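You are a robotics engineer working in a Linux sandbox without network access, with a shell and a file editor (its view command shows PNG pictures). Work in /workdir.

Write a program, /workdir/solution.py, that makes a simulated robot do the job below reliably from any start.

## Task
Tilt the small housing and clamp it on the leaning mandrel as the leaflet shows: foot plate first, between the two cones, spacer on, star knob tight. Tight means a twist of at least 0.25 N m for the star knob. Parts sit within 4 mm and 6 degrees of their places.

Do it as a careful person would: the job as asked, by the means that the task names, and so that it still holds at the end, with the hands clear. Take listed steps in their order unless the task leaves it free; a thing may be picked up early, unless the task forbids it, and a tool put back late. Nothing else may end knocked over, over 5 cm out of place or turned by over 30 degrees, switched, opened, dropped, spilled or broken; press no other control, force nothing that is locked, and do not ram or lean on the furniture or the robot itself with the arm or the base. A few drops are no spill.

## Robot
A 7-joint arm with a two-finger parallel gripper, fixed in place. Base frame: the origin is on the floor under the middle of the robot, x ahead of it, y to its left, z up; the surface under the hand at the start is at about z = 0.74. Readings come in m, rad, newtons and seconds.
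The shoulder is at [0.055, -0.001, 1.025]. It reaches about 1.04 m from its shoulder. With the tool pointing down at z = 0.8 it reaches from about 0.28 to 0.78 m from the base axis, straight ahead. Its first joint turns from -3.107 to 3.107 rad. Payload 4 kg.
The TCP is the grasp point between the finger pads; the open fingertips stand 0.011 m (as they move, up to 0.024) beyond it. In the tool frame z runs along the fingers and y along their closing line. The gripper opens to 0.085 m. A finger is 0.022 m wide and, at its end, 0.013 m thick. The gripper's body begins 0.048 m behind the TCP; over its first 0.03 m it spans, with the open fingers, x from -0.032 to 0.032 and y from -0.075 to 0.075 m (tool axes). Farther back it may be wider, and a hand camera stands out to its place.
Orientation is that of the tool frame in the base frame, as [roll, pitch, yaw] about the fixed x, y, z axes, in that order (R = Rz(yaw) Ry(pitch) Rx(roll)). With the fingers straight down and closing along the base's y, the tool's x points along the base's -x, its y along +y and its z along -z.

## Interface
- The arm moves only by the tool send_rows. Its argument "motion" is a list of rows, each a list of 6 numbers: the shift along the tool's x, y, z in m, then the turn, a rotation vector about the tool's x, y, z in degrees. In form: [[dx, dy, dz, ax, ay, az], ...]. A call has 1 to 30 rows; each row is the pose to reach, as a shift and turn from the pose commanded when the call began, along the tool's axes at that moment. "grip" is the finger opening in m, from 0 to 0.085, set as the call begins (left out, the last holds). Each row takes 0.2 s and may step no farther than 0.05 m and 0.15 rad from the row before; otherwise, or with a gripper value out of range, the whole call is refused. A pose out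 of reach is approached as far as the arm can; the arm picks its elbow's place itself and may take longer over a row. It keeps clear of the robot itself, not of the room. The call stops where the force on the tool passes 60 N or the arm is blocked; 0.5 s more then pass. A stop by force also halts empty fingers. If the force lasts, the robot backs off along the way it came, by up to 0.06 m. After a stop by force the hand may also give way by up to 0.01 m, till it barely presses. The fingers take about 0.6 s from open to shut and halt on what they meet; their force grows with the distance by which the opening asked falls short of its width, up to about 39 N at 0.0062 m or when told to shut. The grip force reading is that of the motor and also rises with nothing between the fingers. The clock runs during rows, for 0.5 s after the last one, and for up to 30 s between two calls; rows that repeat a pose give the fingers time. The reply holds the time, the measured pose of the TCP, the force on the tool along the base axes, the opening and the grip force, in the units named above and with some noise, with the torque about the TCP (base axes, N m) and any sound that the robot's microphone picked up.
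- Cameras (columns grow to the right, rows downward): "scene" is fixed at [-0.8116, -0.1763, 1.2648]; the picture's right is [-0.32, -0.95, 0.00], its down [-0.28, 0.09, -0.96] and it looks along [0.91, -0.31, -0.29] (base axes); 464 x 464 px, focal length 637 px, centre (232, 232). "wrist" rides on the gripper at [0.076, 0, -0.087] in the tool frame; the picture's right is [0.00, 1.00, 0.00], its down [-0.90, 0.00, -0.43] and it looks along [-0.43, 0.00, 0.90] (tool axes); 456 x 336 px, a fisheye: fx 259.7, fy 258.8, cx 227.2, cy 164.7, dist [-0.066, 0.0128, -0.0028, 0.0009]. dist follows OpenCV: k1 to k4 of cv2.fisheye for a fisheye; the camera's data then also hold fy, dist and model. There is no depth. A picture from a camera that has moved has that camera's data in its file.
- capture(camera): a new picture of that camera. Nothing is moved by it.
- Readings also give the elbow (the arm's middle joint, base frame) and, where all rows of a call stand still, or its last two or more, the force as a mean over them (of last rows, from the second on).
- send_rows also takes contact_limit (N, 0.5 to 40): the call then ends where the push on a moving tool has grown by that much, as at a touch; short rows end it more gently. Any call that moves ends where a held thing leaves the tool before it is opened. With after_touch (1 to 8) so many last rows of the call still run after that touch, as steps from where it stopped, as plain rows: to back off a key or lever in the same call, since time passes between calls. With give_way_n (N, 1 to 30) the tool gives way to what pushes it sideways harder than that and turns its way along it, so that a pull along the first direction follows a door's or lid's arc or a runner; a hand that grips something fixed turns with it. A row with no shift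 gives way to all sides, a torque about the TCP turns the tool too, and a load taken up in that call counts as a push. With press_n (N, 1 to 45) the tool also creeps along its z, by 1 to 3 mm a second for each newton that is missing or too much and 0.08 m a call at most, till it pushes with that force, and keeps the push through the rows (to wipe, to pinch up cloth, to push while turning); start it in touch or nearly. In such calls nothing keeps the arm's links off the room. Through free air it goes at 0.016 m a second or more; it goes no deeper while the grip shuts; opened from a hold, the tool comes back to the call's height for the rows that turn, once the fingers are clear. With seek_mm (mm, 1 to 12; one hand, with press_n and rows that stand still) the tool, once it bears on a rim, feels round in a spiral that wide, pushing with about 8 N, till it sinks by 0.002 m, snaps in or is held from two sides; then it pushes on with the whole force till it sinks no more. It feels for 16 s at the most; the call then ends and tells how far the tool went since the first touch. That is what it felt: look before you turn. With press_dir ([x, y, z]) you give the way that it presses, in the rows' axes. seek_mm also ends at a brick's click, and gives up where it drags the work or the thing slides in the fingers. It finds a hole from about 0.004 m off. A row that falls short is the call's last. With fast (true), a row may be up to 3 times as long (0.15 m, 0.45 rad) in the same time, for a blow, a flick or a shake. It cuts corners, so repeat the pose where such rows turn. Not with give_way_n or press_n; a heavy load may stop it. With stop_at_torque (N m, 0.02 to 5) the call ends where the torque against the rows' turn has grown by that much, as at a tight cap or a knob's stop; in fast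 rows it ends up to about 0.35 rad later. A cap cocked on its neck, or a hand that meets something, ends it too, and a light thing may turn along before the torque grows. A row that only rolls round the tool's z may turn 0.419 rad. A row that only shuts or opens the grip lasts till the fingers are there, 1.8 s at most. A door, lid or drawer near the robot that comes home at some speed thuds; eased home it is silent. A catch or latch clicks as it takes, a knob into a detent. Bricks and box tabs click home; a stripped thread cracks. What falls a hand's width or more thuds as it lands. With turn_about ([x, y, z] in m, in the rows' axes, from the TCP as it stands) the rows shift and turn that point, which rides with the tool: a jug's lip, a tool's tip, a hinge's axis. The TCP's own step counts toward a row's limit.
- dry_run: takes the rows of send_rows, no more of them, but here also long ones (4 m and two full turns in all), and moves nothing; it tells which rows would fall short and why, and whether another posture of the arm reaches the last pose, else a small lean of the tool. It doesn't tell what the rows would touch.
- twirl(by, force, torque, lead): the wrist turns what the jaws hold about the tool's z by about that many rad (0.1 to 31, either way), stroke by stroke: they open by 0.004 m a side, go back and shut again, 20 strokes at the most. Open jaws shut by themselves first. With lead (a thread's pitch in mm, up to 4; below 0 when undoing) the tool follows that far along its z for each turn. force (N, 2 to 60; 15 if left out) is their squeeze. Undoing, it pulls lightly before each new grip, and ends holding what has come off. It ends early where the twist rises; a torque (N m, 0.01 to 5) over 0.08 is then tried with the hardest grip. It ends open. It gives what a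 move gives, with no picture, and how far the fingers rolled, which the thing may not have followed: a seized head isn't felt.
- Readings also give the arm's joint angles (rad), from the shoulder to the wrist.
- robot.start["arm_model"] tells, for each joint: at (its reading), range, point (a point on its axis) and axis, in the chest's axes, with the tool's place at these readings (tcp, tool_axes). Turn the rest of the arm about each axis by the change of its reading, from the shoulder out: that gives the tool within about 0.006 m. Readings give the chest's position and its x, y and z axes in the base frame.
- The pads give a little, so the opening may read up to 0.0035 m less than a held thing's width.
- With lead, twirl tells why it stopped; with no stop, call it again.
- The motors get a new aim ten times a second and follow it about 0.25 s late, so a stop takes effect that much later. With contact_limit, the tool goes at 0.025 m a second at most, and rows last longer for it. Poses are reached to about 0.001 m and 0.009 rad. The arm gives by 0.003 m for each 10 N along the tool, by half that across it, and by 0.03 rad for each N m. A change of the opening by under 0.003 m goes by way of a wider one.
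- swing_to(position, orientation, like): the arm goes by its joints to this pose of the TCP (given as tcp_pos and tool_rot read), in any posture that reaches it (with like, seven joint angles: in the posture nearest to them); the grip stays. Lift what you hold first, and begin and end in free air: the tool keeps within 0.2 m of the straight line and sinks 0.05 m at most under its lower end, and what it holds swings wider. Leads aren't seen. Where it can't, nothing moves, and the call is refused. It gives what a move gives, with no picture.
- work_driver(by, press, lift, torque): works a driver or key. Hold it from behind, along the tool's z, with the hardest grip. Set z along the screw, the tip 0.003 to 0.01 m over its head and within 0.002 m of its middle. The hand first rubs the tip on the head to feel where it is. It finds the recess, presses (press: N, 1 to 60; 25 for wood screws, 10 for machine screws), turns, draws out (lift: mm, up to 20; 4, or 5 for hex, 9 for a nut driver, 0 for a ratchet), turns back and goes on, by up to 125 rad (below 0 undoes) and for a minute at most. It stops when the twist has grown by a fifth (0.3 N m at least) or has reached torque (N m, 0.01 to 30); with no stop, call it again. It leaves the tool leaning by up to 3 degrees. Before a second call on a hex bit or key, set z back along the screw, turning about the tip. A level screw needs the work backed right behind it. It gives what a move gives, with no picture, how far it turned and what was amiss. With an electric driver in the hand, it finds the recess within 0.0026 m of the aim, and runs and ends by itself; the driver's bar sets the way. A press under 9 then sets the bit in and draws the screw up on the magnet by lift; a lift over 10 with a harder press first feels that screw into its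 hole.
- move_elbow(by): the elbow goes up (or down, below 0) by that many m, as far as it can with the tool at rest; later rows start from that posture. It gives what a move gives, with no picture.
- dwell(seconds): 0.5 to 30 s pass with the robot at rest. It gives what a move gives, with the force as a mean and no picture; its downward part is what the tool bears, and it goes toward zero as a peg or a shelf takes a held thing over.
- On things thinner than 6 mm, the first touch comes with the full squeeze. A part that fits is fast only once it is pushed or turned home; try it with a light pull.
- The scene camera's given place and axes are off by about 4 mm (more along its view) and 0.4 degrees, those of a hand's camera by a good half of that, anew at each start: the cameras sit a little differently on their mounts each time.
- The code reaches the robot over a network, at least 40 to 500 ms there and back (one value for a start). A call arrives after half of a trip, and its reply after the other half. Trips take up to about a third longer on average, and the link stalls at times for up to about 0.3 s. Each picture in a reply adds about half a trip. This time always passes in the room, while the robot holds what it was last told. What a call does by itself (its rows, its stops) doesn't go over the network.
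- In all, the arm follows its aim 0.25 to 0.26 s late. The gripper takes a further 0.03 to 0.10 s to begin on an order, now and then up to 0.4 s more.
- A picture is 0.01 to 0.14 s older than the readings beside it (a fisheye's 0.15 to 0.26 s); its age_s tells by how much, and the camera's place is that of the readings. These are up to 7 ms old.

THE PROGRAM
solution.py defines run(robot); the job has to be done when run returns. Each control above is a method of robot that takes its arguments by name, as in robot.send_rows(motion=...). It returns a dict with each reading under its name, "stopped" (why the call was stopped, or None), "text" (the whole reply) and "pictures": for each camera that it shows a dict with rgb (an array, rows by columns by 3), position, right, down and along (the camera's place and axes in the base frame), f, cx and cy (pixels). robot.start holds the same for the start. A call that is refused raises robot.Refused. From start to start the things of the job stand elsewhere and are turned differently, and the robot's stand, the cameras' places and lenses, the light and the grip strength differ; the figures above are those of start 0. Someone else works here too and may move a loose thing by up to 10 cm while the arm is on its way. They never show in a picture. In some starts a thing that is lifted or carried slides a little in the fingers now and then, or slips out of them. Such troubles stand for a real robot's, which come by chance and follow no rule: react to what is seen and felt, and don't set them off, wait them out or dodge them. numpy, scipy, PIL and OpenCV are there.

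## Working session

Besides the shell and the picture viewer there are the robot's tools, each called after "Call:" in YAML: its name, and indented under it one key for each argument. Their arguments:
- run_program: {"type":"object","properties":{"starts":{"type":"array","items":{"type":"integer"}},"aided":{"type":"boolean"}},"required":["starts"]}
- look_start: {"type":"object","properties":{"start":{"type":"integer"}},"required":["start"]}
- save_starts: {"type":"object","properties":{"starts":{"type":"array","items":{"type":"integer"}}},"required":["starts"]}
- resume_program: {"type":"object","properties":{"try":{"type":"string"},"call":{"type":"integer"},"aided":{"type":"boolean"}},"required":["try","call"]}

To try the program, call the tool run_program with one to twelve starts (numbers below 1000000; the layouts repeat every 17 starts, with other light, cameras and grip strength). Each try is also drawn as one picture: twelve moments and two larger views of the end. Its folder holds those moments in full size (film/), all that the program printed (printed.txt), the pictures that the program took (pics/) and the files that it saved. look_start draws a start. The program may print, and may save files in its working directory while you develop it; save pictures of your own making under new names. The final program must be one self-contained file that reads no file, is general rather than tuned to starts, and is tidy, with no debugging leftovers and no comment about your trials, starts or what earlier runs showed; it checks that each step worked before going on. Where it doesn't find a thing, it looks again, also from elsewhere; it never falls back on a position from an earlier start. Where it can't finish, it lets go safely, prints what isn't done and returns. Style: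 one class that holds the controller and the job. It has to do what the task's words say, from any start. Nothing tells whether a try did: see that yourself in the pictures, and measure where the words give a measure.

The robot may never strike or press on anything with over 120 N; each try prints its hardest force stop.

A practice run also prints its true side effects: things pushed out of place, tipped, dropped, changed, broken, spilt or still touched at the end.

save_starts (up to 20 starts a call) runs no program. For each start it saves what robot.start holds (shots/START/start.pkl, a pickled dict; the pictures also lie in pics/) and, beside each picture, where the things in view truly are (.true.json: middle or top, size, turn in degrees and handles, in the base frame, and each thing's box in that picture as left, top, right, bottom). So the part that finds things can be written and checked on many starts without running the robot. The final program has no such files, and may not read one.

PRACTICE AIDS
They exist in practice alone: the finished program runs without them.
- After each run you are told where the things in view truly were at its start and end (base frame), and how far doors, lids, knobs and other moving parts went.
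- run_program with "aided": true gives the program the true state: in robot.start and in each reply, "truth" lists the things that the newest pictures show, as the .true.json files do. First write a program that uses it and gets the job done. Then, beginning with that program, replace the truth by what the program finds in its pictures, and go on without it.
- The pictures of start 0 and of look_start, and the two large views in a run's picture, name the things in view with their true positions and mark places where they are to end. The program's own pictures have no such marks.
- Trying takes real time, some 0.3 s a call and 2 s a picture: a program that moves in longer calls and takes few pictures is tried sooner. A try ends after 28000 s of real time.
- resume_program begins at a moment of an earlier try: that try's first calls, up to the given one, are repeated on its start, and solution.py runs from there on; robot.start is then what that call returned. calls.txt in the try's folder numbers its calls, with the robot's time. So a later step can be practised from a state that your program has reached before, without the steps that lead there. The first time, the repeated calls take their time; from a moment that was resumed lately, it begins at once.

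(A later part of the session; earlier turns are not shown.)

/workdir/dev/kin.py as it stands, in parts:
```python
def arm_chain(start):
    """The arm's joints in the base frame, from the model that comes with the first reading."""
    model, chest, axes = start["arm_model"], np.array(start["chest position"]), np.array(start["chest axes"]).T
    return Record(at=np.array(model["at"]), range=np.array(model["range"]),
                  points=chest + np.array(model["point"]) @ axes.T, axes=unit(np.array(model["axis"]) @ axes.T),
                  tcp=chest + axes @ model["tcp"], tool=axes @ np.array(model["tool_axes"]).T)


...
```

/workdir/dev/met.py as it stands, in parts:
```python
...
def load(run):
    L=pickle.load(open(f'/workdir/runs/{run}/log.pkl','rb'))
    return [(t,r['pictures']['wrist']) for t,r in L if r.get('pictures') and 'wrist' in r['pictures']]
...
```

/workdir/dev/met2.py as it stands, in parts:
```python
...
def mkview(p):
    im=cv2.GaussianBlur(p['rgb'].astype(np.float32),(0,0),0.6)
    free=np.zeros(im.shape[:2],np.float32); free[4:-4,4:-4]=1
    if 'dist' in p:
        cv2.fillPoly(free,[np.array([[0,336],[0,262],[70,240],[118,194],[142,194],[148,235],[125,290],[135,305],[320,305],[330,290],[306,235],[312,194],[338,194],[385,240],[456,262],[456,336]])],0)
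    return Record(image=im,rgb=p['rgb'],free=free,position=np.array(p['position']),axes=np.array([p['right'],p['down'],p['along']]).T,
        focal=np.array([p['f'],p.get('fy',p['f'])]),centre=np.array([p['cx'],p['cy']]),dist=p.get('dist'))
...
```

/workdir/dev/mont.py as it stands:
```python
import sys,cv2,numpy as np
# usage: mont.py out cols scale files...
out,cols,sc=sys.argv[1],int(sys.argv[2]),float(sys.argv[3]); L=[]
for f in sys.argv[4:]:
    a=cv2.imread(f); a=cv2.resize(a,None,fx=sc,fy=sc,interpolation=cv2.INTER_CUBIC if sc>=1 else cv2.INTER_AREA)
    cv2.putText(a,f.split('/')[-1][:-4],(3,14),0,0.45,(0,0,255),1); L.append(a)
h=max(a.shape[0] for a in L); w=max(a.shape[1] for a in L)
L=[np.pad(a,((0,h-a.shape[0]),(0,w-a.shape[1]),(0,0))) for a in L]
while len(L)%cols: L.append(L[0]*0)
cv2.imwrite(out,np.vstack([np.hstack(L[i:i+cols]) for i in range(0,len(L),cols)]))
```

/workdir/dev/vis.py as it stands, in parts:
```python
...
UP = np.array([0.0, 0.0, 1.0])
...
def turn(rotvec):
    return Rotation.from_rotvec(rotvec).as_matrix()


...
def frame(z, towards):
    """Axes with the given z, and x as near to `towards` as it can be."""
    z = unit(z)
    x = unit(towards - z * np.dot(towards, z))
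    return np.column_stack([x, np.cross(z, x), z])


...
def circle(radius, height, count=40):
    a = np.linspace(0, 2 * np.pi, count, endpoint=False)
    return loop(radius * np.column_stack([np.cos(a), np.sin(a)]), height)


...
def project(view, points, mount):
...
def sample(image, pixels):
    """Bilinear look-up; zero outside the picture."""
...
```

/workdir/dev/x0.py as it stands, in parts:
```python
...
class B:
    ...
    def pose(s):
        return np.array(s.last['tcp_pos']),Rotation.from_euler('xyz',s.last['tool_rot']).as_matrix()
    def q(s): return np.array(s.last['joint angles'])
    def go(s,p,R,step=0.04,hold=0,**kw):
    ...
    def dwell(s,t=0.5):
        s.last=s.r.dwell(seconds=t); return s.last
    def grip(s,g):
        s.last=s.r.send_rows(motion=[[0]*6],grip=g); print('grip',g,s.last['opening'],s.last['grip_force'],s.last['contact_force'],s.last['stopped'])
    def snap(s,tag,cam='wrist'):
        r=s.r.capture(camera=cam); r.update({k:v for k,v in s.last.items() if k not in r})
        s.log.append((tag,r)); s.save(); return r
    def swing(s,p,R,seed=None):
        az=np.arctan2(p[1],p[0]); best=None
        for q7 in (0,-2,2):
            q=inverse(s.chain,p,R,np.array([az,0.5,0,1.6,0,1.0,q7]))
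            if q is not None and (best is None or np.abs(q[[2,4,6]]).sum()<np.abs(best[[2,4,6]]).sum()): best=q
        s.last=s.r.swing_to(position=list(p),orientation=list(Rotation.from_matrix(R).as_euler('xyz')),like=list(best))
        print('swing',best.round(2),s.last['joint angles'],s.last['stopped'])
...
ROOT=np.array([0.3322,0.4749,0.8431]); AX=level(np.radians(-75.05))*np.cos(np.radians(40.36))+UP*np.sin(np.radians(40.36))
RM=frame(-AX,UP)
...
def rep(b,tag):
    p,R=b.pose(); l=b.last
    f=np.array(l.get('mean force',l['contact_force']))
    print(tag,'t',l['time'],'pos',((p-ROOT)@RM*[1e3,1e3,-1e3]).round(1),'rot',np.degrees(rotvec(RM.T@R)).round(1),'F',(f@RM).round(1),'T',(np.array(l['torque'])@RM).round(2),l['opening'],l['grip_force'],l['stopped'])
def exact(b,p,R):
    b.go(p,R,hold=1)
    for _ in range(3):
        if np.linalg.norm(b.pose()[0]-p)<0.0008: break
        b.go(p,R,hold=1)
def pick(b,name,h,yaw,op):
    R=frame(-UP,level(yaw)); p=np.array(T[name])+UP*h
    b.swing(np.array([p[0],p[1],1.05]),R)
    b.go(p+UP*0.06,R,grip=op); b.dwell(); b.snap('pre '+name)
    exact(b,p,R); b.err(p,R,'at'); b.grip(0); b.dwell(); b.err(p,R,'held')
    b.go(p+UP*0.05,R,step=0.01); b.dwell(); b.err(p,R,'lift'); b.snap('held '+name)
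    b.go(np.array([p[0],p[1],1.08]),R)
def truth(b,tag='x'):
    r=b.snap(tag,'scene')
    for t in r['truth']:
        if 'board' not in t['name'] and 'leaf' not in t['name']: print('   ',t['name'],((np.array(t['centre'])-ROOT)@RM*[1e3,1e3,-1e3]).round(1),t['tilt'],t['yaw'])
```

Call:
run_program:
  starts: [2]
  aided: true

```text
start 2: the program ran to its end; ended at 67 s after 47 calls; force stops 0; side effects: none; picture: runs/006_start2/film.png
truly, at the start (base frame, m): orange cone middle [0.301, 0.25, 0.776], turned -37.0 degrees; small housing middle [0.181, 0.615, 0.795], turned 125.0 degrees; white cone middle [0.367, 0.201, 0.766], turned -37.0 degrees; brass spacer middle [0.438, 0.149, 0.757], turned -37.0 degrees; star knob middle [0.551, 0.202, 0.754], turned -133.0 degrees; peg board middle [0.369, 0.199, 0.757], turned -37.0 degrees
truly, at the end (base frame, m): orange cone middle [0.338, 0.454, 0.862], turned 110.0 degrees; small housing middle [0.181, 0.615, 0.795], turned 125.0 degrees; white cone middle [0.367, 0.201, 0.766], turned -37.0 degrees; brass spacer middle [0.438, 0.149, 0.757], turned -37.0 degrees; star knob middle [0.551, 0.202, 0.754], turned -133.0 degrees; peg board middle [0.369, 0.199, 0.757], turned -37.0 degrees; leaflet middle [0.673, 0.643, 0.873], turned -33.0 degrees
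rot [ 0.  -0.1 -0. ] F [-0.1  0.2  0.8] T [-0.01 -0.04 -0.02] 0.0425 22.2 None
in t 47.2 pos [  0.   -0.7 157.3] rot [ 0.1 -0.1 -0. ] F [-2.5 -0.   0.4] T [-0.03 -0.03  0.05] 0.0425 22.6 None
  dw t 48.2 pos [ -0.1  -0.7 157.4] rot [ 0.2 -0.  -0. ] F [-1.6  0.1  1.1] T [ 0.01 -0.07  0.01] 0.0425 23.0 None
in t 50.0 pos [  0.1  -0.5 129. ] rot [ 0.1 -0.  -0.1] F [-1.1 -0.1  1.4] T [-0.01 -0.02  0.02] 0.0425 22.4 None
  dw t 51.0 pos [ -0.1  -0.6 129. ] rot [ 0.1  0.1 -0. ] F [ 0.1 -0.2  0.6] T [-0.02  0.08 -0.01] 0.0425 22.9 None
grip 0.043000000000000003 0.0425 0.1 [0.7, 0.0, -0.4] None
light t 52.4 pos [ -0.1  -0.4 129.1] rot [ 0.1  0.1 -0. ] F [0.1 0.  0.4] T [ 0.02 -0.   -0.03] 0.0425 0.1 None
pivot t 54.9 pos [  8.4  -0.7 124.4] rot [ -0.1 -49.9  -0.1] F [-0.8 -0.6  0.2] T [-0.   -0.02  0.01] 0.0425 0.1 None
  dw t 56.0 pos [  8.6  -0.5 124.1] rot [  0.1 -49.8  -0.1] F [ 0.1 -0.1  0. ] T [0.   0.05 0.02] 0.0425 0.1 None
    orange cone [ 0.4  0.2 28.8] 50 105.0
    small housing [  76.3 -109.9 -164. ] 0 125.0
    white cone [-235.9  -37.   158.6] 0 -37.0
    brass spacer [-287.2   18.1  205. ] 0 -37.0
    star knob [-275.2  141.   186.2] 0 -133.0
down t 57.5 pos [  8.3  -0.8 104.3] rot [  0.1 -49.9  -0.1] F [ 0.4  0.3 -0.2] T [-0.   -0.01 -0.02] 0.0425 0.1 None
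down t 58.9 pos [ 8.8 -1.7 83.8] rot [  0.1 -49.9  -0.2] F [-0.4 -0.7 -0.4] T [ 0.02 -0.   -0.01] 0.0425 0.0 None
down t 60.2 pos [ 8.5  0.2 64.4] rot [  0.1 -49.9  -0.2] F [0.6 0.8 0.2] T [-0.    0.02 -0.02] 0.0425 0.1 None
down t 61.6 pos [10.  -0.8 44.1] rot [  0.1 -49.9  -0.1] F [ 0.2  0.1 -0.5] T [-0.05  0.01 -0.01] 0.0425 0.6 None
down t 63.1 pos [ 8.8 -0.  34.6] rot [  0.1 -50.2   0. ] F [ 1.1  0.3 -3.2] T [-0.01 -0.02  0.02] 0.0425 0.5 stopped in row 1: the force on the tool changed by as much as was asked; the commanded pose now lies on the row's line, as far along as the tool got
  dw t 64.1 pos [ 8.7  0.  34.7] rot [  0.1 -50.    0. ] F [ 0.3 -0.2 -1. ] T [ 0.01  0.01 -0.01] 0.0425 0.4 None
    orange cone [ 0.4  0.2 28.8] 50 110.0
    small housing [  76.3 -109.9 -164. ] 0 125.0
    white cone [-235.9  -37.   158.6] 0 -37.0
    brass spacer [-287.2   18.1  205. ] 0 -37.0
    star knob [-275.2  141.   186.2] 0 -133.0
grip 0.07 0.07 0.0 [-0.2, 0.4, 0.6] None
    orange cone [ 0.4  0.2 28.8] 50 110.0
    small housing [  76.3 -109.9 -164. ] 0 125.0
    white cone [-235.9  -37.   158.6] 0 -37.0
    brass spacer [-287.2   18.1  205. ] 0 -37.0
    star knob [-275.2  141.   186.2] 0 -133.0
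```

```bash
cd /workdir; R=$(ls -d runs/*/ | tail -1); head -16 ${R}printed.txt | cut -c1-200; grep -n -i "sound\|thud" ${R}printed.txt ${R}calls.txt; F=($(ls ${R}pics/*wrist.png | tail -n +2 | head -5) $(ls ${R}pics/*scene.png | tail -n 2|head -1)); python3 dev/mont.py dev/a.png 3 1.1 ${F[@]}
```

```text
swing [ 0.65  0.12 -0.17  1.73  0.02  1.3  -1.47] [0.709, 0.11, -0.103, 1.73, 0.014, 1.302, -1.463] None
at 17.9 [0.1 1.  1. ] [ 0.5 -0.4 -0.2] [0.1, 0.1, 0.4] [0.0, 0.05, 0.02] 0.0751 0.2
grip 0 0.0425 22.5 [0.2, 0.9, 0.4] None
held 20.4 [0.1 0.9 1. ] [-0.5  0.4 -0.2] [-0.4, -0.4, -0.7] [0.03, -0.04, 0.05] 0.0425 22.9
lift 23.0 [ 0.5 -0.1 50.7] [-0.5  0.4 -0.2] [-0.4, 0.1, -0.9] [0.02, 0.02, -0.02] 0.0425 22.2
swing [ 0.13  0.31 -0.1   1.86 -0.91  1.21  2.05] [0.108, 0.311, -0.122, 1.855, -0.908, 1.211, 2.053] None
before t 41.0 pos [ -1.2  -1.1 212.5] rot [ 0.  -0.1 -0. ] F [-0.6 -0.4  0.5] T [-0.01 -0.01  0.04] 0.0425 22.3 None
in t 42.5 pos [  0.1  -1.1 193. ] rot [ 0.1 -0.1 -0. ] F [-0.7  0.6  1. ] T [-0.01 -0.02 -0.01] 0.0425 22.5 None
  dw t 43.5 pos [  0.1  -0.8 193.4] rot [ 0.  -0.1 -0. ] F [-0.9 -0.   0.4] T [-0.02 -0.01 -0.01] 0.0425 22.0 None
in t 44.8 pos [ -0.1   0.2 176. ] rot [ 0.  -0.1 -0. ] F [-0.7  0.4  1. ] T [-0.01 -0.01  0.01] 0.0425 23.2 None
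  dw t 45.9 pos [ -0.1   0.2 176.5] rot [ 0.  -0.1 -0. ] F [-0.1  0.2  0.8] T [-0.01 -0.04 -0.02] 0.0425 22.2 None
in t 47.2 pos [  0.   -0.7 157.3] rot [ 0.1 -0.1 -0. ] F [-2.5 -0.   0.4] T [-0.03 -0.03  0.05] 0.0425 22.6 None
  dw t 48.2 pos [ -0.1  -0.7 157.4] rot [ 0.2 -0.  -0. ] F [-1.6  0.1  1.1] T [ 0.01 -0.07  0.01] 0.0425 23.0 None
in t 50.0 pos [  0.1  -0.5 129. ] rot [ 0.1 -0.  -0.1] F [-1.1 -0.1  1.4] T [-0.01 -0.02  0.02] 0.0425 22.4 None
  dw t 51.0 pos [ -0.1  -0.6 129. ] rot [ 0.1  0.1 -0. ] F [ 0.1 -0.2  0.6] T [-0.02  0.08 -0.01] 0.0425 22.9 None
grip 0.043000000000000003 0.0425 0.1 [0.7, 0.0, -0.4] None
```

View /workdir/dev/a.png

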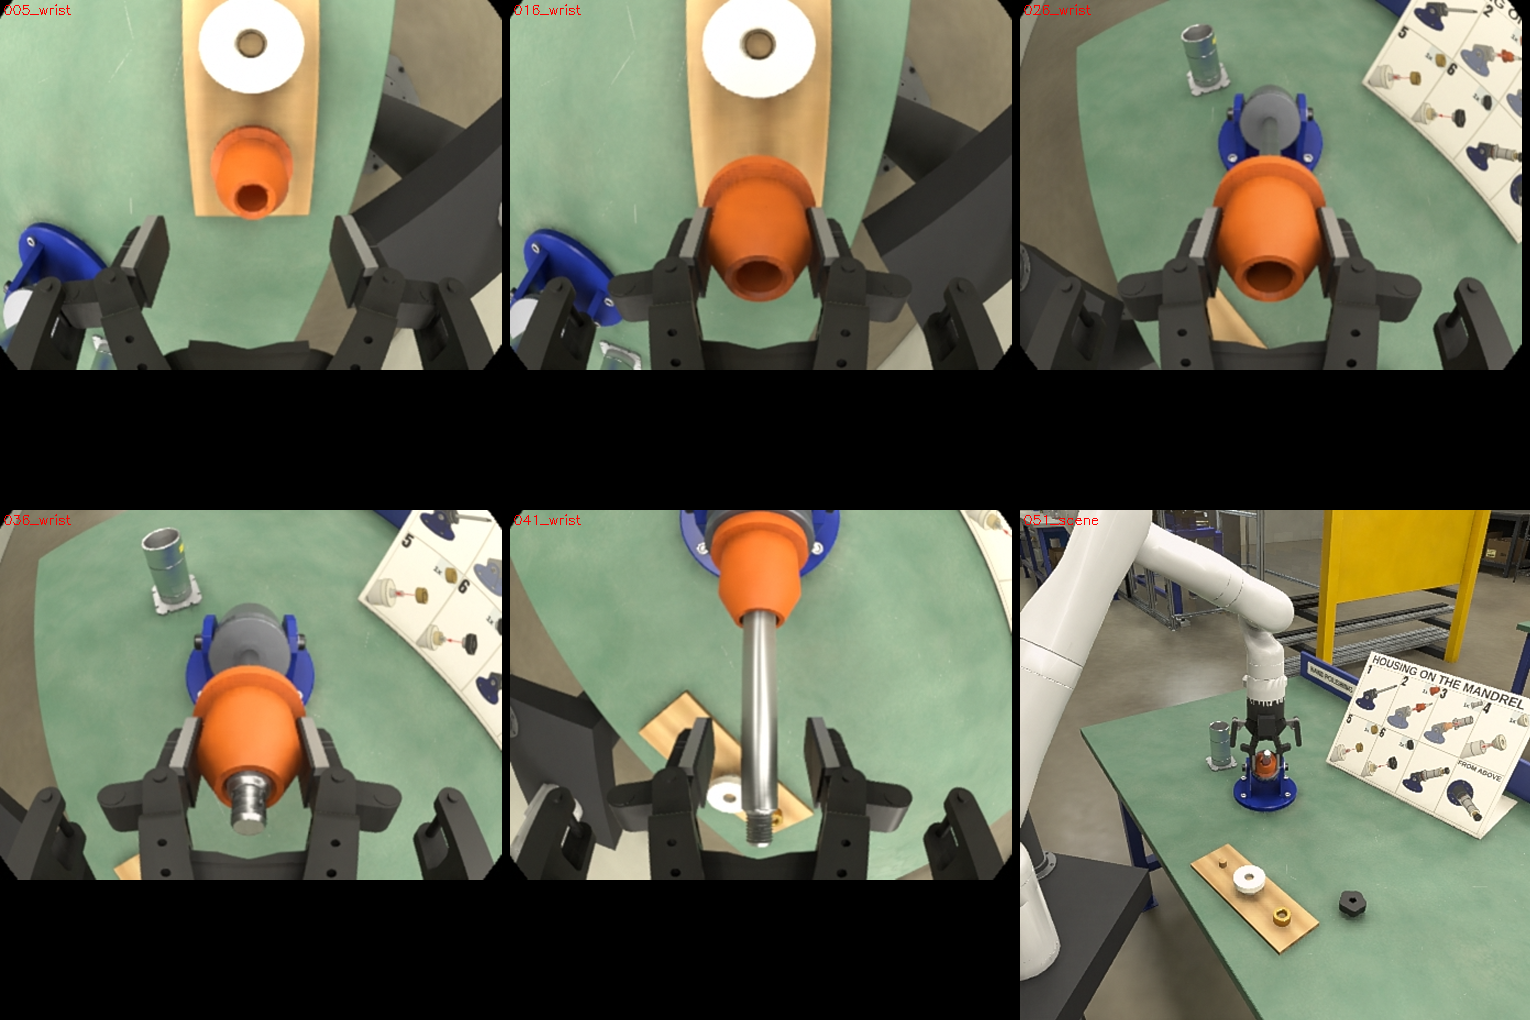

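```bash
cd /workdir; sed -n 26,36p runs/006_start2/calls.txt; cat dev/vis.py dev/kin.py dev/x0.py > solution.py; cat >> solution.py <<'EOF'
def run(robot):
    np.set_printoptions(suppress=True,linewidth=150)
    b=B.__new__(B); b.r=robot; b.log=[]; b.dwell()
    b.chain=arm_chain(robot.start) if 'arm_model' in robot.start else None
    print(robot.start.keys())
    rep(b,'start')
    for j in range(5):
        b.last=robot.send_rows(motion=[[0,0,0,0,-5*k,0] for k in range(1,3)],turn_about=[0,0,0.011]); rep(b,'pivot')
    b.dwell(); rep(b,'  dw')
    b.snap('pivot'); truth(b)
    for k in range(5):
        R=b.pose()[1]
        b.last=robot.send_rows(motion=[list(-AX@R*0.025)+[0,0,0]],contact_limit=10); rep(b,'down')
        if b.last['stopped']: break
    b.dwell(); rep(b,'  dw'); b.snap('down'); truth(b)
    b.grip(0.07); p,R=b.pose(); b.go(p+UP*0.2,R); b.snap('after'); truth(b)
    H=0.116
    pick(b,'housing',H,np.radians(35),0.08)
    Rh=RM
    b.swing(ROOT+AX*(0.19+H)+UP*0.06,Rh)
    exact(b,ROOT+AX*(0.175+H),Rh); b.dwell(); rep(b,'before'); b.snap('before'); truth(b)
    for d in (0.13,0.09,0.05,0.03,0.0):
        b.last=robot.send_rows(motion=[[0,0,(b.pose()[0]-ROOT)@AX-d-H,0,0,0]],contact_limit=12); rep(b,'in')
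        if b.last['stopped']: break
    b.dwell(); rep(b,'  dw'); b.snap('on'); truth(b)
    b.grip(0.075); p,R=b.pose(); b.go(p+AX*0.1,R); b.dwell(); b.snap('after'); truth(b)
EOF
```

```text
26 47.2 s send_rows
27 48.2 s dwell
28 50.0 s send_rows
29 51.0 s dwell
30 51.1 s capture
31 52.4 s send_rows
32 54.9 s send_rows
33 56.0 s dwell
34 56.0 s capture
35 56.1 s capture
36 57.5 s send_rows
```

Call:
resume_program:
  try: "006_start2"
  call: 29
  aided: true

```text
start 2: the program ran to its end; ended at 113 s after 53 calls; force stops 0; side effects: none; picture: runs/007_start2/film.png
truly, at the start (base frame, m): orange cone middle [0.301, 0.25, 0.776], turned -37.0 degrees; small housing middle [0.181, 0.615, 0.795], turned 125.0 degrees; white cone middle [0.367, 0.201, 0.766], turned -37.0 degrees; brass spacer middle [0.438, 0.149, 0.757], turned -37.0 degrees; star knob middle [0.551, 0.202, 0.754], turned -133.0 degrees; peg board middle [0.369, 0.199, 0.757], turned -37.0 degrees
truly, at the end (base frame, m): orange cone middle [0.338, 0.454, 0.862], turned 108.0 degrees; small housing middle [0.262, 0.402, 0.77], turned -107.0 degrees; white cone middle [0.367, 0.201, 0.766], turned -37.0 degrees; brass spacer middle [0.438, 0.149, 0.757], turned -37.0 degrees; star knob middle [0.551, 0.202, 0.754], turned -133.0 degrees; peg board middle [0.369, 0.2, 0.757], turned -37.0 degrees
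.0429 22.7 None
    orange cone [ 0.4  0.2 28.8] 50 107.0
    small housing [  76.3 -109.9 -164. ] 0 125.0
    white cone [-235.9  -37.   158.6] 0 -37.0
    brass spacer [-287.2   18.1  205. ] 0 -37.0
    star knob [-275.2  141.   186.2] 0 -133.0
grip 0.07 0.0705 0.1 [-0.3, -0.2, -0.7] None
    orange cone [ 0.4  0.2 28.8] 50 108.0
    small housing [  76.3 -109.9 -164. ] 0 125.0
    white cone [-235.9  -37.   158.6] 0 -37.0
    brass spacer [-287.2   18.1  205. ] 0 -37.0
    star knob [-275.2  141.   186.2] 0 -133.0
swing [ 1.41  0.86  0.16  0.52 -0.12  1.77 -0.72] [1.422, 0.857, 0.185, 0.525, -0.14, 1.768, -0.714] None
at 81.9 [ 0.  -0.3  1.5] [ 0.8 -5.6  2.1] [0.0, 0.7, 0.0] [-0.05, 0.01, -0.02] 0.0803 0.0
grip 0 0.0502 22.7 [-0.7, -0.4, 0.1] None
held 84.5 [ 0.1 -0.3  1.7] [ 0.8 -5.6  2.1] [-0.3, -0.3, -0.1] [0.05, 0.02, -0.01] 0.0502 22.5
lift 87.2 [-1.6  0.  49.4] [0.3 0.2 4.1] [-0.3, 0.3, -2.2] [-0.02, -0.02, -0.03] 0.0502 22.5
swing [ 0.01  0.26 -0.06  1.74 -0.84  1.43  2.02] [-0.009, 0.264, -0.075, 1.735, -0.836, 1.433, 2.016] None
before t 102.8 pos [ -0.1   1.  290.6] rot [-0.1  0.   0.1] F [-1.2  0.1  1.4] T [-0.03 -0.03  0.01] 0.0502 23.0 None
    orange cone [ 0.4  0.2 28.8] 50 108.0
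    small housing [-25.4   1.1 236.7] 15 -165.0
    white cone [-235.9  -37.   158.6] 0 -37.0
    brass spacer [-287.2   18.1  205. ] 0 -37.0
    star knob [-275.2  141.   186.2] 0 -133.0
in t 105.3 pos [ -0.    1.8 245.3] rot [0.  0.  0.1] F [-1.3  0.   0.8] T [-0.03 -0.02  0.02] 0.0502 23.0 None
in t 107.5 pos [  0.7   2.9 210.6] rot [-0.3 -0.2  0.2] F [-2.3  0.8 -6.4] T [-0.02 -0.12  0.01] 0.0502 23.5 None
in t 108.8 pos [ -1.5   4.5 203.5] rot [-0.5 -0.3  0.2] F [-0.6 -0.4  0.5] T [0. 0. 0.] 0.0496 21.5 stopped in row 1: the force on the tool changed by as much as was asked; the commanded pose now lies on the row's line, as far along as the tool got
  dw t 109.9 pos [ -0.7   6.  206.1] rot [-0.7 -0.4  0.1] F [-1.2  0.3  1.3] T [-0.02  0.01  0.04] 0.0496 21.9 None
    orange cone [ 0.4  0.2 28.8] 50 108.0
    small housing [-44.6   6.  175.9] 20 -159.0
    white cone [-235.9  -37.   158.6] 0 -37.0
    brass spacer [-287.2   18.1  205. ] 0 -37.0
    star knob [-275.2  141.   186.2] 0 -133.0
grip 0.075 0.0752 0.0 [-0.2, 0.4, -0.7] None
    orange cone [ 0.4  0.2 28.8] 50 108.0
    small housing [-89.6 -86.6  -7.5] 95 -107.0
    white cone [-235.9  -37.   158.6] 0 -37.0
    brass spacer [-287.2   18.1  205. ] 0 -37.0
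    star knob [-275.2  141.   186.2] 0 -133.0
```

```bash
cd /workdir; R=$(ls -d runs/*/ | tail -1); grep -v "^    [swb]" ${R}printed.txt | head -16 | cut -c1-150;  F=($(ls ${R}pics/*wrist.png | tail -n 7 | head -6) ); python3 dev/mont.py dev/a.png 3 1.0 ${F[@]}; cat ${R}calls.txt | tr '\n' ';' | cut -c1-1500
```

```text
dict_keys(['stopped', 'text', 'time', 'tcp_pos', 'tool_rot', 'contact_force', 'mean force', 'torque', 'opening', 'grip_force', 'joint angles', 'elbow'
start t 51.9 pos [ -1.1   0.1 129.5] rot [ 0.2  0.  -0.1] F [-0.2 -0.   0.3] T [-0.   -0.02  0.01] 0.0429 22.8 None
pivot t 52.8 pos [  2.7  -0.4 129.3] rot [ 0.1 -9.8 -0.4] F [ 0.7 -1.4 -0.3] T [-0.02  0.09  0.  ] 0.0429 22.8 None
pivot t 53.8 pos [  5.2  -1.1 128.3] rot [ -0.2 -19.9  -0.6] F [4.2 0.  1.2] T [ 0.02  0.11 -0.  ] 0.0429 22.8 None
pivot t 54.8 pos [ 10.2  -0.8 128.9] rot [ -0.1 -29.9  -0.3] F [ 5.4 -1.4  0.1] T [0.07 0.17 0.03] 0.0429 23.0 None
pivot t 55.7 pos [ 10.8   0.2 127.5] rot [ -0.3 -39.6  -0.4] F [ 4.5 -2.4 -0.1] T [0.1  0.23 0.02] 0.0429 22.0 None
pivot t 56.7 pos [ 13.3  -0.  126.4] rot [ -0.5 -49.4  -0.4] F [ 6.4 -1.9  0.4] T [0.12 0.25 0.06] 0.0429 23.5 None
  dw t 57.7 pos [ 13.3  -0.  126.5] rot [ -0.5 -49.4  -0.4] F [ 5.8 -1.8  0.9] T [ 0.03  0.21 -0.01] 0.0429 22.2 None
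    orange cone [ -0.2  -0.6 119. ] 49 107.0
down t 59.5 pos [ 12.5   1.2 100.8] rot [ -0.5 -49.5  -0.2] F [ 7.  -0.6 -1.7] T [0.02 0.19 0.02] 0.0429 22.3 None
down t 61.0 pos [11.8  1.2 77. ] rot [ -0.6 -49.6  -0.2] F [ 7.  -1.3 -2.5] T [-0.    0.17  0.01] 0.0429 22.3 None
down t 62.6 pos [13.5 -1.5 50.5] rot [ -0.4 -49.6  -0.3] F [ 5.5 -0.6 -0.3] T [0.03 0.12 0.04] 0.0429 22.3 None
down t 64.3 pos [13.7 -1.4 34.9] rot [ -0.4 -49.9  -0.2] F [ 0.8 -0.9 -0.3] T [-0.01 -0.01  0.02] 0.0429 22.5 stopped in row 1: the force on the tool 
  dw t 65.3 pos [13.6 -1.7 34.5] rot [ -0.3 -49.9  -0.1] F [ 0.6 -0.2  0.3] T [ 0.02 -0.01 -0.  ] 0.0429 22.7 None
    orange cone [ 0.4  0.2 28.8] 50 107.0
grip 0.07 0.0705 0.1 [-0.3, -0.2, -0.7] None
1 11.0 s swing_to;2 12.7 s send_rows;3 13.8 s dwell;4 13.8 s capture;5 15.0 s send_rows;6 15.9 s send_rows;7 16.9 s send_rows;8 17.8 s send_rows;9 19.3 s send_rows;10 20.4 s dwell;11 21.9 s send_rows;12 22.9 s dwell;13 23.0 s capture;14 25.0 s send_rows;15 35.8 s swing_to;16 37.0 s send_rows;17 37.9 s send_rows;18 38.9 s send_rows;19 39.9 s send_rows;20 40.9 s dwell;21 40.9 s capture;22 42.3 s send_rows;23 43.4 s dwell;24 44.6 s send_rows;25 45.7 s dwell;26 47.0 s send_rows;27 48.0 s dwell;28 49.8 s send_rows;29 50.8 s dwell;30 51.9 s dwell;31 52.8 s send_rows;32 53.8 s send_rows;33 54.8 s send_rows;34 55.7 s send_rows;35 56.7 s send_rows;36 57.7 s dwell;37 57.8 s capture;38 57.9 s capture;39 59.5 s send_rows;40 61.0 s send_rows;41 62.6 s send_rows;42 64.3 s send_rows;43 65.3 s dwell;44 65.4 s capture;45 65.5 s capture;46 66.5 s send_rows;47 68.9 s send_rows;48 69.0 s capture;49 69.1 s capture;50 75.3 s swing_to;51 76.6 s send_rows;52 77.7 s dwell;53 77.7 s capture;54 78.9 s send_rows;55 79.9 s send_rows;56 80.8 s send_rows;57 81.9 s send_rows;58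 83.5 s send_rows;59 84.5 s dwell;60 86.1 s send_rows;61 87.2 s dwell;62 87.2 s capture;63 88.8 s send_rows;64 97.7 s swing_to;65 98.9 s send_rows;66 99.8 s send_rows;67 100.8 s send_rows;68 101.8 s send_rows;69 102.8 s dwell;70 102.9 s capture;71 103.0 s capture;72 105.3 s send_rows;73 107.5 s send_rows;74 108.8 s send_rows;75 109.9 s dwell;76 109.9 s capture;77 110.0 s capture;78 111.0 s send_rows;79 112.2 s send_rows;80 113.2 s dwe
```

View /workdir/dev/a.png

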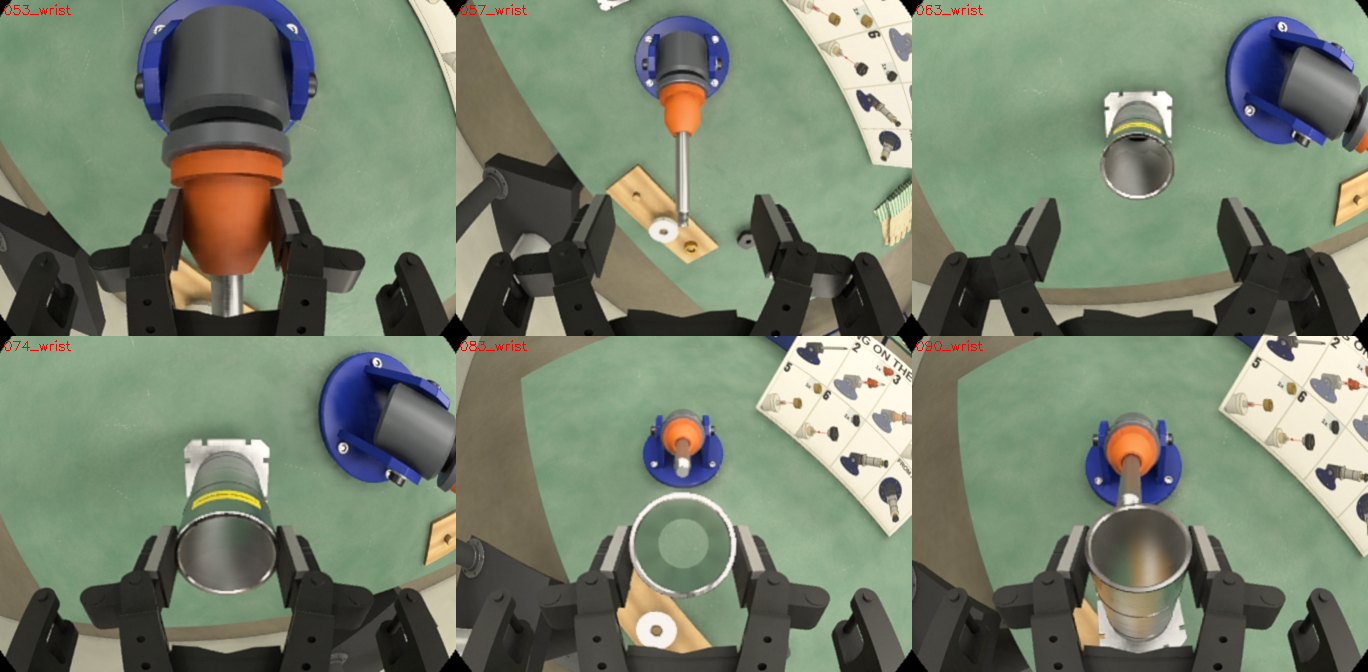

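```bash
cd /workdir; cat dev/vis.py dev/kin.py dev/x0.py > solution.py; cat >> solution.py <<'EOF'
def push(b,H,ds,lim=12):
    for d in ds:
        b.last=b.r.send_rows(motion=[[0,0,(b.pose()[0]-ROOT)@AX-d-H,0,0,0]],contact_limit=lim); rep(b,'in')
        if b.last['stopped']: break
    b.dwell(); rep(b,'  dw')
def truth(b,names):
    r=b.snap('x','scene')
    for t in r['truth']:
        if t['name'][:2] in names: print('   ',t['name'],((np.array(t['centre'])-ROOT)@RM*[1e3,1e3,-1e3]).round(1),t['tilt'],t['yaw'])
def run(robot):
    np.set_printoptions(suppress=True,linewidth=150)
    b=B(robot)
    H=0.115
    pick(b,'housing',H,np.radians(35),0.08)
    Rh=RM@turn([0,0,np.pi/2]); p=ROOT+AX*(0.19+H)
    b.go(p+UP*0.08,frame(-UP,Rh[:,0]),step=0.03); print(b.q())
    b.go(p,Rh,step=0.03); print(b.q())
    exact(b,ROOT+AX*(0.175+H),Rh); b.dwell(); rep(b,'before'); b.snap('before'); truth(b,'sm')
    push(b,H,(0.13,0.09,0.05,0.03,0.0))
    b.snap('on'); truth(b,'sm')
    b.grip(0.075); p,R=b.pose(); b.go(p+AX*0.1,R); b.dwell(); b.snap('after'); truth(b,'sm')
    H=0.041
    pick(b,'white',H,np.radians(-37),0.08)
    b.swing(ROOT+AX*(0.19+H)+UP*0.06,RM)
    exact(b,ROOT+AX*(0.175+H),RM); b.dwell(); rep(b,'before'); b.snap('before'); truth(b,'wh')
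    push(b,H,(0.14,0.12,0.11,0.10,0.08))
    b.snap('on'); truth(b,'wh sm')
    b.grip(0.08); p,R=b.pose(); b.go(p+AX*0.07,R); b.dwell(); b.snap('after'); truth(b,'wh sm')
    H=0.027
    pick(b,'brass',H,np.radians(-37),0.05)
    b.swing(ROOT+AX*(0.19+H)+UP*0.06,RM)
    exact(b,ROOT+AX*(0.175+H),RM); b.dwell(); rep(b,'before'); b.snap('before'); truth(b,'br')
    push(b,H,(0.15,0.14,0.12))
    b.snap('on'); truth(b,'br wh sm')
    b.grip(0.05); p,R=b.pose(); b.go(p+AX*0.07,R); b.dwell(); b.snap('after'); truth(b,'br wh sm')
EOF
```

```text
(no output)
```

Call:
resume_program:
  try: "007_start2"
  call: 47
  aided: true

```text
start 2: the program ran to its end; ended at 208 s after 104 calls; force stops 0; side effects: none; picture: runs/008_start2/film.png
truly, at the start (base frame, m): orange cone middle [0.301, 0.25, 0.776], turned -37.0 degrees; small housing middle [0.181, 0.615, 0.795], turned 125.0 degrees; white cone middle [0.367, 0.201, 0.766], turned -37.0 degrees; brass spacer middle [0.438, 0.149, 0.757], turned -37.0 degrees; star knob middle [0.551, 0.202, 0.754], turned -133.0 degrees; peg board middle [0.369, 0.199, 0.757], turned -37.0 degrees
truly, at the end (base frame, m): small housing middle [0.345, 0.425, 0.886], turned 105.0 degrees; white cone middle [0.355, 0.388, 0.918], turned 105.0 degrees; brass spacer middle [0.36, 0.37, 0.935], turned 105.0 degrees; star knob middle [0.551, 0.202, 0.754], turned -133.0 degrees; peg board middle [0.369, 0.2, 0.757], turned -37.0 degrees
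.1] rot [-0.4  0.2 -0.2] F [ 3.4  3.7 -2.5] T [-0.03  0.03 -0.02] 0.0561 22.7 None
in t 153.5 pos [  1.2   0.1 150.7] rot [-0.2  0.2 -0.2] F [ 4.1  4.1 -2.1] T [-0.08  0.   -0.02] 0.0561 22.8 None
in t 154.4 pos [ -0.9  -0.9 142.2] rot [-0.3  0.1 -0.2] F [ 3.7  4.8 -3.7] T [ 0.    0.03 -0.01] 0.0561 22.5 None
in t 155.7 pos [ -0.   -0.3 139.5] rot [-0.5  0.3 -0.2] F [-0.8  0.   0.3] T [-0.    0.    0.01] 0.0561 22.3 stopped in row 1: the force on the tool changed by as much as was asked; the commanded pose now lies on the row's line, as far along as the tool got
  dw t 156.8 pos [  0.2  -0.2 139.6] rot [-0.5  0.3 -0.2] F [-0.8 -0.   0.6] T [ 0.   -0.01  0.  ] 0.0561 22.1 None
    small housing [-0.7 -0.5 67. ] 50 105.0
    white cone [ -0.2  -0.6 119. ] 50 106.0
grip 0.08 0.08 0.0 [0.2, -0.3, 0.4] None
    small housing [-0.7 -0.5 67. ] 50 105.0
    white cone [ -1.1  -0.4 117. ] 50 105.0
swing [ 0.53  0.24  0.2   1.57 -0.05  1.33 -0.97] [0.539, 0.243, 0.22, 1.569, -0.058, 1.339, -0.955] None
at 177.2 [1.8 1.  0.7] [-5.7  1.8 -2.2] [0.8, 0.0, -0.2] [0.03, 0.0, 0.02] 0.05 0.0
grip 0 0.0301 22.4 [0.1, -0.1, -0.1] None
held 179.7 [1.6 0.6 0.5] [ 1.9  3.6 -1.2] [0.1, -0.2, 0.5] [0.01, 0.01, -0.01] 0.0301 22.6
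lift 182.3 [-1.5 -0.6 48.7] [-4.7 -0.2 -1.2] [-0.6, 0.0, -0.9] [-0.01, 0.01, 0.0] 0.0301 22.6
swing [ 0.15  0.32 -0.1   1.87 -0.93  1.18  2.06] [0.133, 0.314, -0.12, 1.873, -0.92, 1.178, 2.053] None
before t 199.1 pos [ -0.4  -1.3 202.7] rot [ 0.1  0.2 -0.2] F [-0.5 -0.2  0.4] T [ 0.02 -0.01  0.  ] 0.0301 22.7 None
    brass spacer [ -0.4  -0.5 184.1] 50 106.0
in t 201.1 pos [  1.5  -0.8 178.3] rot [ 0.1  0.2 -0.2] F [ 0.4 -0.4  0.2] T [ 0.01 -0.02  0.03] 0.0301 22.5 None
in t 202.1 pos [  0.4  -0.5 167.5] rot [ 0.  -0.  -0.2] F [-2.3  0.8  0. ] T [-0.07 -0.08  0.03] 0.0301 22.7 None
in t 203.4 pos [  0.8  -1.5 160. ] rot [ 0.  -0.  -0.2] F [-1.1 -0.2  0.2] T [ 0.04 -0.03 -0.02] 0.0301 22.4 stopped in row 1: the force on the tool changed by as much as was asked; the commanded pose now lies on the row's line, as far along as the tool got
  dw t 204.5 pos [  0.7  -1.2 160.3] rot [ 0.  -0.  -0.2] F [-0.5 -0.2  0.4] T [-0.01 -0.01 -0.01] 0.0301 22.5 None
    small housing [-0.7 -0.5 67. ] 50 105.0
    white cone [ -1.1  -0.4 117. ] 50 105.0
    brass spacer [  0.5  -0.2 142.9] 50 106.0
grip 0.05 0.0501 0.1 [0.0, 0.7, 1.2] None
    small housing [-0.7 -0.5 67. ] 50 105.0
    white cone [ -1.1  -0.4 117. ] 50 105.0
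    brass spacer [ -0.2  -0.2 142.2] 50 105.0
```

```bash
cd /workdir; R=$(ls -d runs/*/ | tail -1); cat ${R}printed.txt | grep -v "^swing\|^grip\|^at\|^held"| head -32 | cut -c1-130;  F=($(ls ${R}pics/*wrist.png | tail -n 13 ) ); python3 dev/mont.py dev/a.png 3 1.0 ${F[@]:0:3} ${F[@]:5:3} ${F[@]:10:3}; tail -n 3 ${R}calls.txt
```

```text
lift 85.6 [-2.2  0.8 50. ] [-1.4  2.7 -1.9] [-0.7, 0.0, -1.5] [-0.02, -0.03, 0.0] 0.0504 22.7
[ 0.846  0.246  0.281  1.34  -0.066  1.562 -0.312]
[ 0.325  0.332  0.347  1.874 -0.946  1.405  0.679]
before t 98.1 pos [  1.1  -0.7 289.3] rot [ 0.1  0.  89.9] F [-1.2 -0.   1.2] T [-0.04 -0.06 -0.  ] 0.0504 22.8 None
    small housing [ -0.3  -0.5 230.3] 50 106.0
in t 100.7 pos [  0.1  -1.  244.6] rot [-0.4  0.2 90.3] F [-1.5 -1.2  0.4] T [-0.02 -0.11  0.  ] 0.0504 22.5 None
in t 102.8 pos [ -0.    0.8 205.5] rot [-0.4  0.2 90.1] F [-1.3  0.   0.7] T [-0.01 -0.1   0.02] 0.0504 22.8 None
in t 105.0 pos [ -0.9  -0.3 165.2] rot [-0.4  0.2 90.3] F [-2.2  0.7  1.7] T [-0.01 -0.1  -0.01] 0.0504 22.6 None
in t 106.4 pos [ -1.1  -0.5 144.3] rot [-0.3  0.3 90.1] F [-0.4 -0.7  0.2] T [ 0.03 -0.01 -0.01] 0.0504 22.7 None
in t 108.2 pos [ -0.9   2.  126.1] rot [-0.6  0.1 90.2] F [-1.8 -0.3  1.6] T [-0.01 -0.09  0.01] 0.0504 22.9 stopped in row 1: the
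  dw t 109.3 pos [ -1.1   1.8 126.3] rot [-0.6  0.1 90.2] F [-1.2  0.   0.9] T [ 0.   -0.08 -0.01] 0.0504 22.4 None
    small housing [ 0.1  0.2 69.3] 50 106.0
    small housing [-0.7 -0.5 67. ] 50 105.0
lift 131.6 [ 0.2 -0.8 49.9] [ 0.7 -1.8 -4.2] [0.4, 0.4, -0.8] [-0.01, 0.02, -0.01] 0.0561 22.7
before t 148.9 pos [  0.3  -1.5 215.5] rot [-0.1  0.1  0. ] F [-0.5 -0.1  0.4] T [-0.02  0.   -0.02] 0.0561 22.7 None
    white cone [ -1.1  -1.3 192.7] 50 106.0
in t 151.1 pos [ -1.1  -2.7 184.2] rot [-0.5  0.3 -0. ] F [ 1.5  1.6 -4.1] T [-0.08  0.1   0.  ] 0.0561 22.3 None
in t 152.6 pos [ -0.6   1.1 160.1] rot [-0.4  0.2 -0.2] F [ 3.4  3.7 -2.5] T [-0.03  0.03 -0.02] 0.0561 22.7 None
in t 153.5 pos [  1.2   0.1 150.7] rot [-0.2  0.2 -0.2] F [ 4.1  4.1 -2.1] T [-0.08  0.   -0.02] 0.0561 22.8 None
in t 154.4 pos [ -0.9  -0.9 142.2] rot [-0.3  0.1 -0.2] F [ 3.7  4.8 -3.7] T [ 0.    0.03 -0.01] 0.0561 22.5 None
in t 155.7 pos [ -0.   -0.3 139.5] rot [-0.5  0.3 -0.2] F [-0.8  0.   0.3] T [-0.    0.    0.01] 0.0561 22.3 stopped in row 1: the
  dw t 156.8 pos [  0.2  -0.2 139.6] rot [-0.5  0.3 -0.2] F [-0.8 -0.   0.6] T [ 0.   -0.01  0.  ] 0.0561 22.1 None
    small housing [-0.7 -0.5 67. ] 50 105.0
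    white cone [ -0.2  -0.6 119. ] 50 106.0
    small housing [-0.7 -0.5 67. ] 50 105.0
    white cone [ -1.1  -0.4 117. ] 50 105.0
lift 182.3 [-1.5 -0.6 48.7] [-4.7 -0.2 -1.2] [-0.6, 0.0, -0.9] [-0.01, 0.01, 0.0] 0.0301 22.6
before t 199.1 pos [ -0.4  -1.3 202.7] rot [ 0.1  0.2 -0.2] F [-0.5 -0.2  0.4] T [ 0.02 -0.01  0.  ] 0.0301 22.7 None
    brass spacer [ -0.4  -0.5 184.1] 50 106.0
in t 201.1 pos [  1.5  -0.8 178.3] rot [ 0.1  0.2 -0.2] F [ 0.4 -0.4  0.2] T [ 0.01 -0.02  0.03] 0.0301 22.5 None
in t 202.1 pos [  0.4  -0.5 167.5] rot [ 0.  -0.  -0.2] F [-2.3  0.8  0. ] T [-0.07 -0.08  0.03] 0.0301 22.7 None
in t 203.4 pos [  0.8  -1.5 160. ] rot [ 0.  -0.  -0.2] F [-1.1 -0.2  0.2] T [ 0.04 -0.03 -0.02] 0.0301 22.4 stopped in row 1: the
149 207.6 s dwell
150 207.7 s capture
151 207.8 s capture
```

View /workdir/dev/a.png

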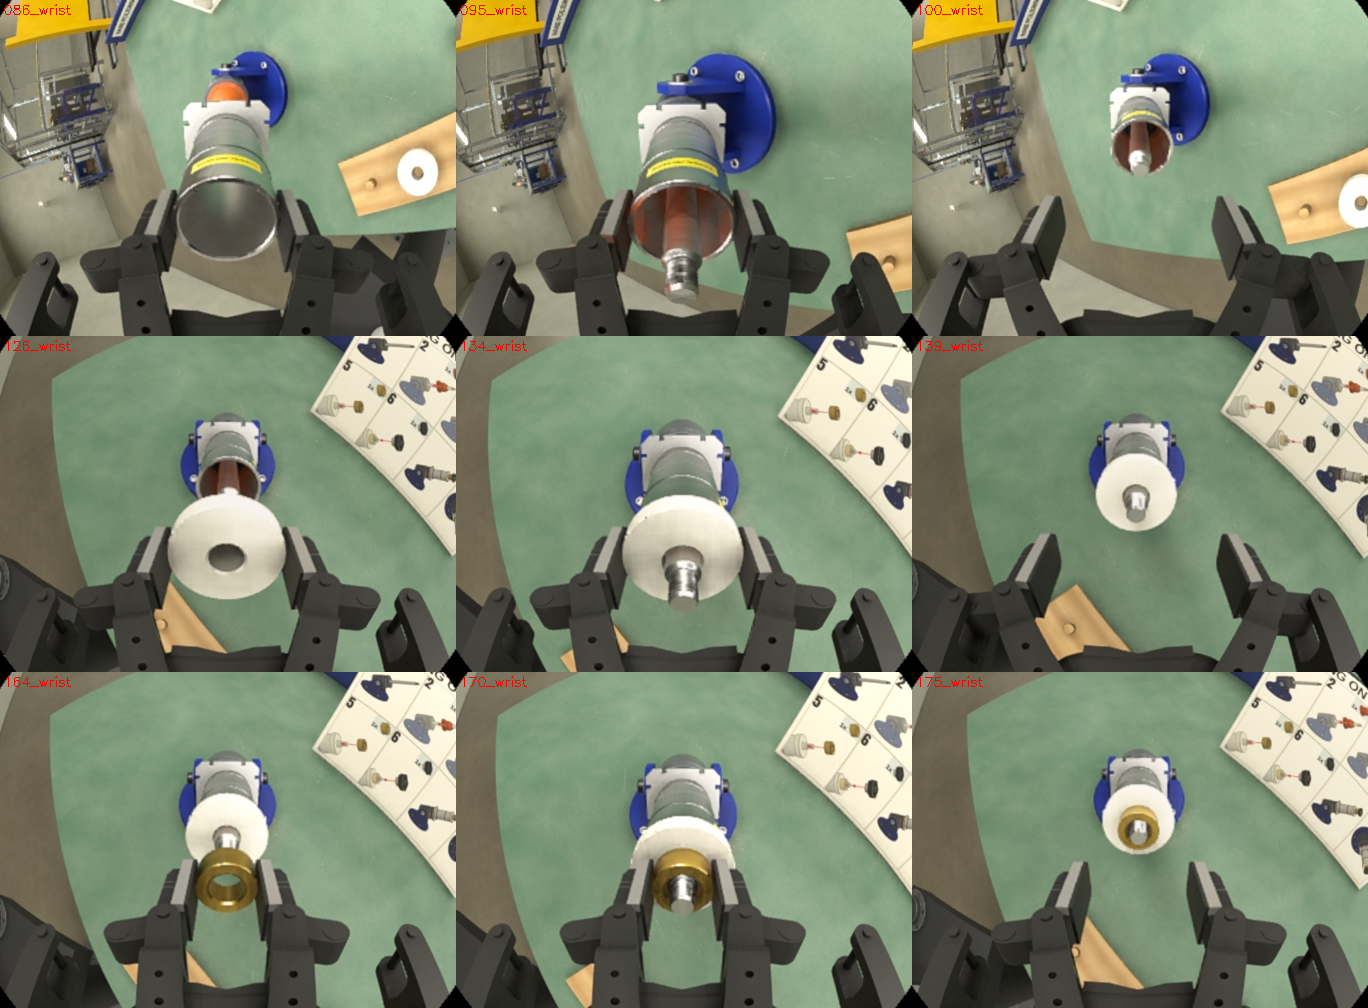

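```bash
cd /workdir/dev; cat > m4.py <<'EOF'
from met2 import *
np.set_printoptions(suppress=True,linewidth=150)
A=[mkview(p) for t,p in load('003_start2')];Bb=[mkview(p) for t,p in load('004_start2')]
x=pickle.load(open('x2.pkl','rb'));m=x[:6]
def rect(v,o,R,half,res=0.125e-3):
    g=np.arange(-half,half,res);X,Y=np.meshgrid(g,-g)
    P=np.array(o)+X[...,None]*R[:,0]+Y[...,None]*R[:,1]
    return sample(v.rgb.astype(np.float32),project(v,P,m))
im=rect(A[9],[0.551,0.202,0.768],np.eye(3),0.03)
g=cv2.GaussianBlur(im,(0,0),2)
th=np.radians(np.arange(0,360,2));rr=np.arange(16,29,0.05)
def prof(c):
    P=np.stack([240+(c[0]+np.outer(np.cos(th),rr))*8,240-(c[1]+np.outer(np.sin(th),rr))*8],-1)
    s=sample(g,P); d=np.linalg.norm(s[:,8:]-s[:,:-8],axis=2); return rr[4:-4][d.argmax(1)]
r=prof([0,0]);ok=np.ones(len(th),bool)
ok=np.abs((np.degrees(th)-17+180)%360-180)<110
M=np.c_[np.ones(len(th)),np.cos(th),np.sin(th),np.cos(5*th),np.sin(5*th),np.cos(10*th),np.sin(10*th)]
c=np.linalg.lstsq(M[ok],r[ok],rcond=None)[0];print(c.round(2),np.hypot(c[3],c[4]),np.degrees(np.arctan2(c[4],c[3]))/5,np.hypot(c[5],c[6]),np.degrees(np.arctan2(c[6],c[5]))/10,np.std(r[ok]-M[ok]@c))
h=rect(A[5],[0.1812,0.615,0.743],turn([0,0,np.radians(35)]),0.048,0.2e-3)
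C=[mkview(p) for t,p in load('008_start2')]
h2=rect(C[1],[0.1812,0.615,0.743],turn([0,0,np.radians(35)]),0.048,0.2e-3)
for I,s in ((im,8),(h,5),(h2,5)):
    for k in range(-4,5):
        for j in range(-4,5): cv2.circle(I,(240+k*10*s,240+j*10*s),1,(255,0,255),-1)
cv2.imwrite('a.png',np.hstack([im,h,h2])[...,::-1])
EOF
python3 m4.py
```

```text
[22.21 -0.62  1.24  1.42 -0.76 -0.02 -0.  ] 1.6128083809151321 -5.593507335858524 0.019215171958552827 -17.61504521289649 0.22095144613844234[ WARN:0@0.636] global loadsave.cpp:1063 imwrite_ Unsupported depth image for selected encoder is fallbacked to CV_8U.
```

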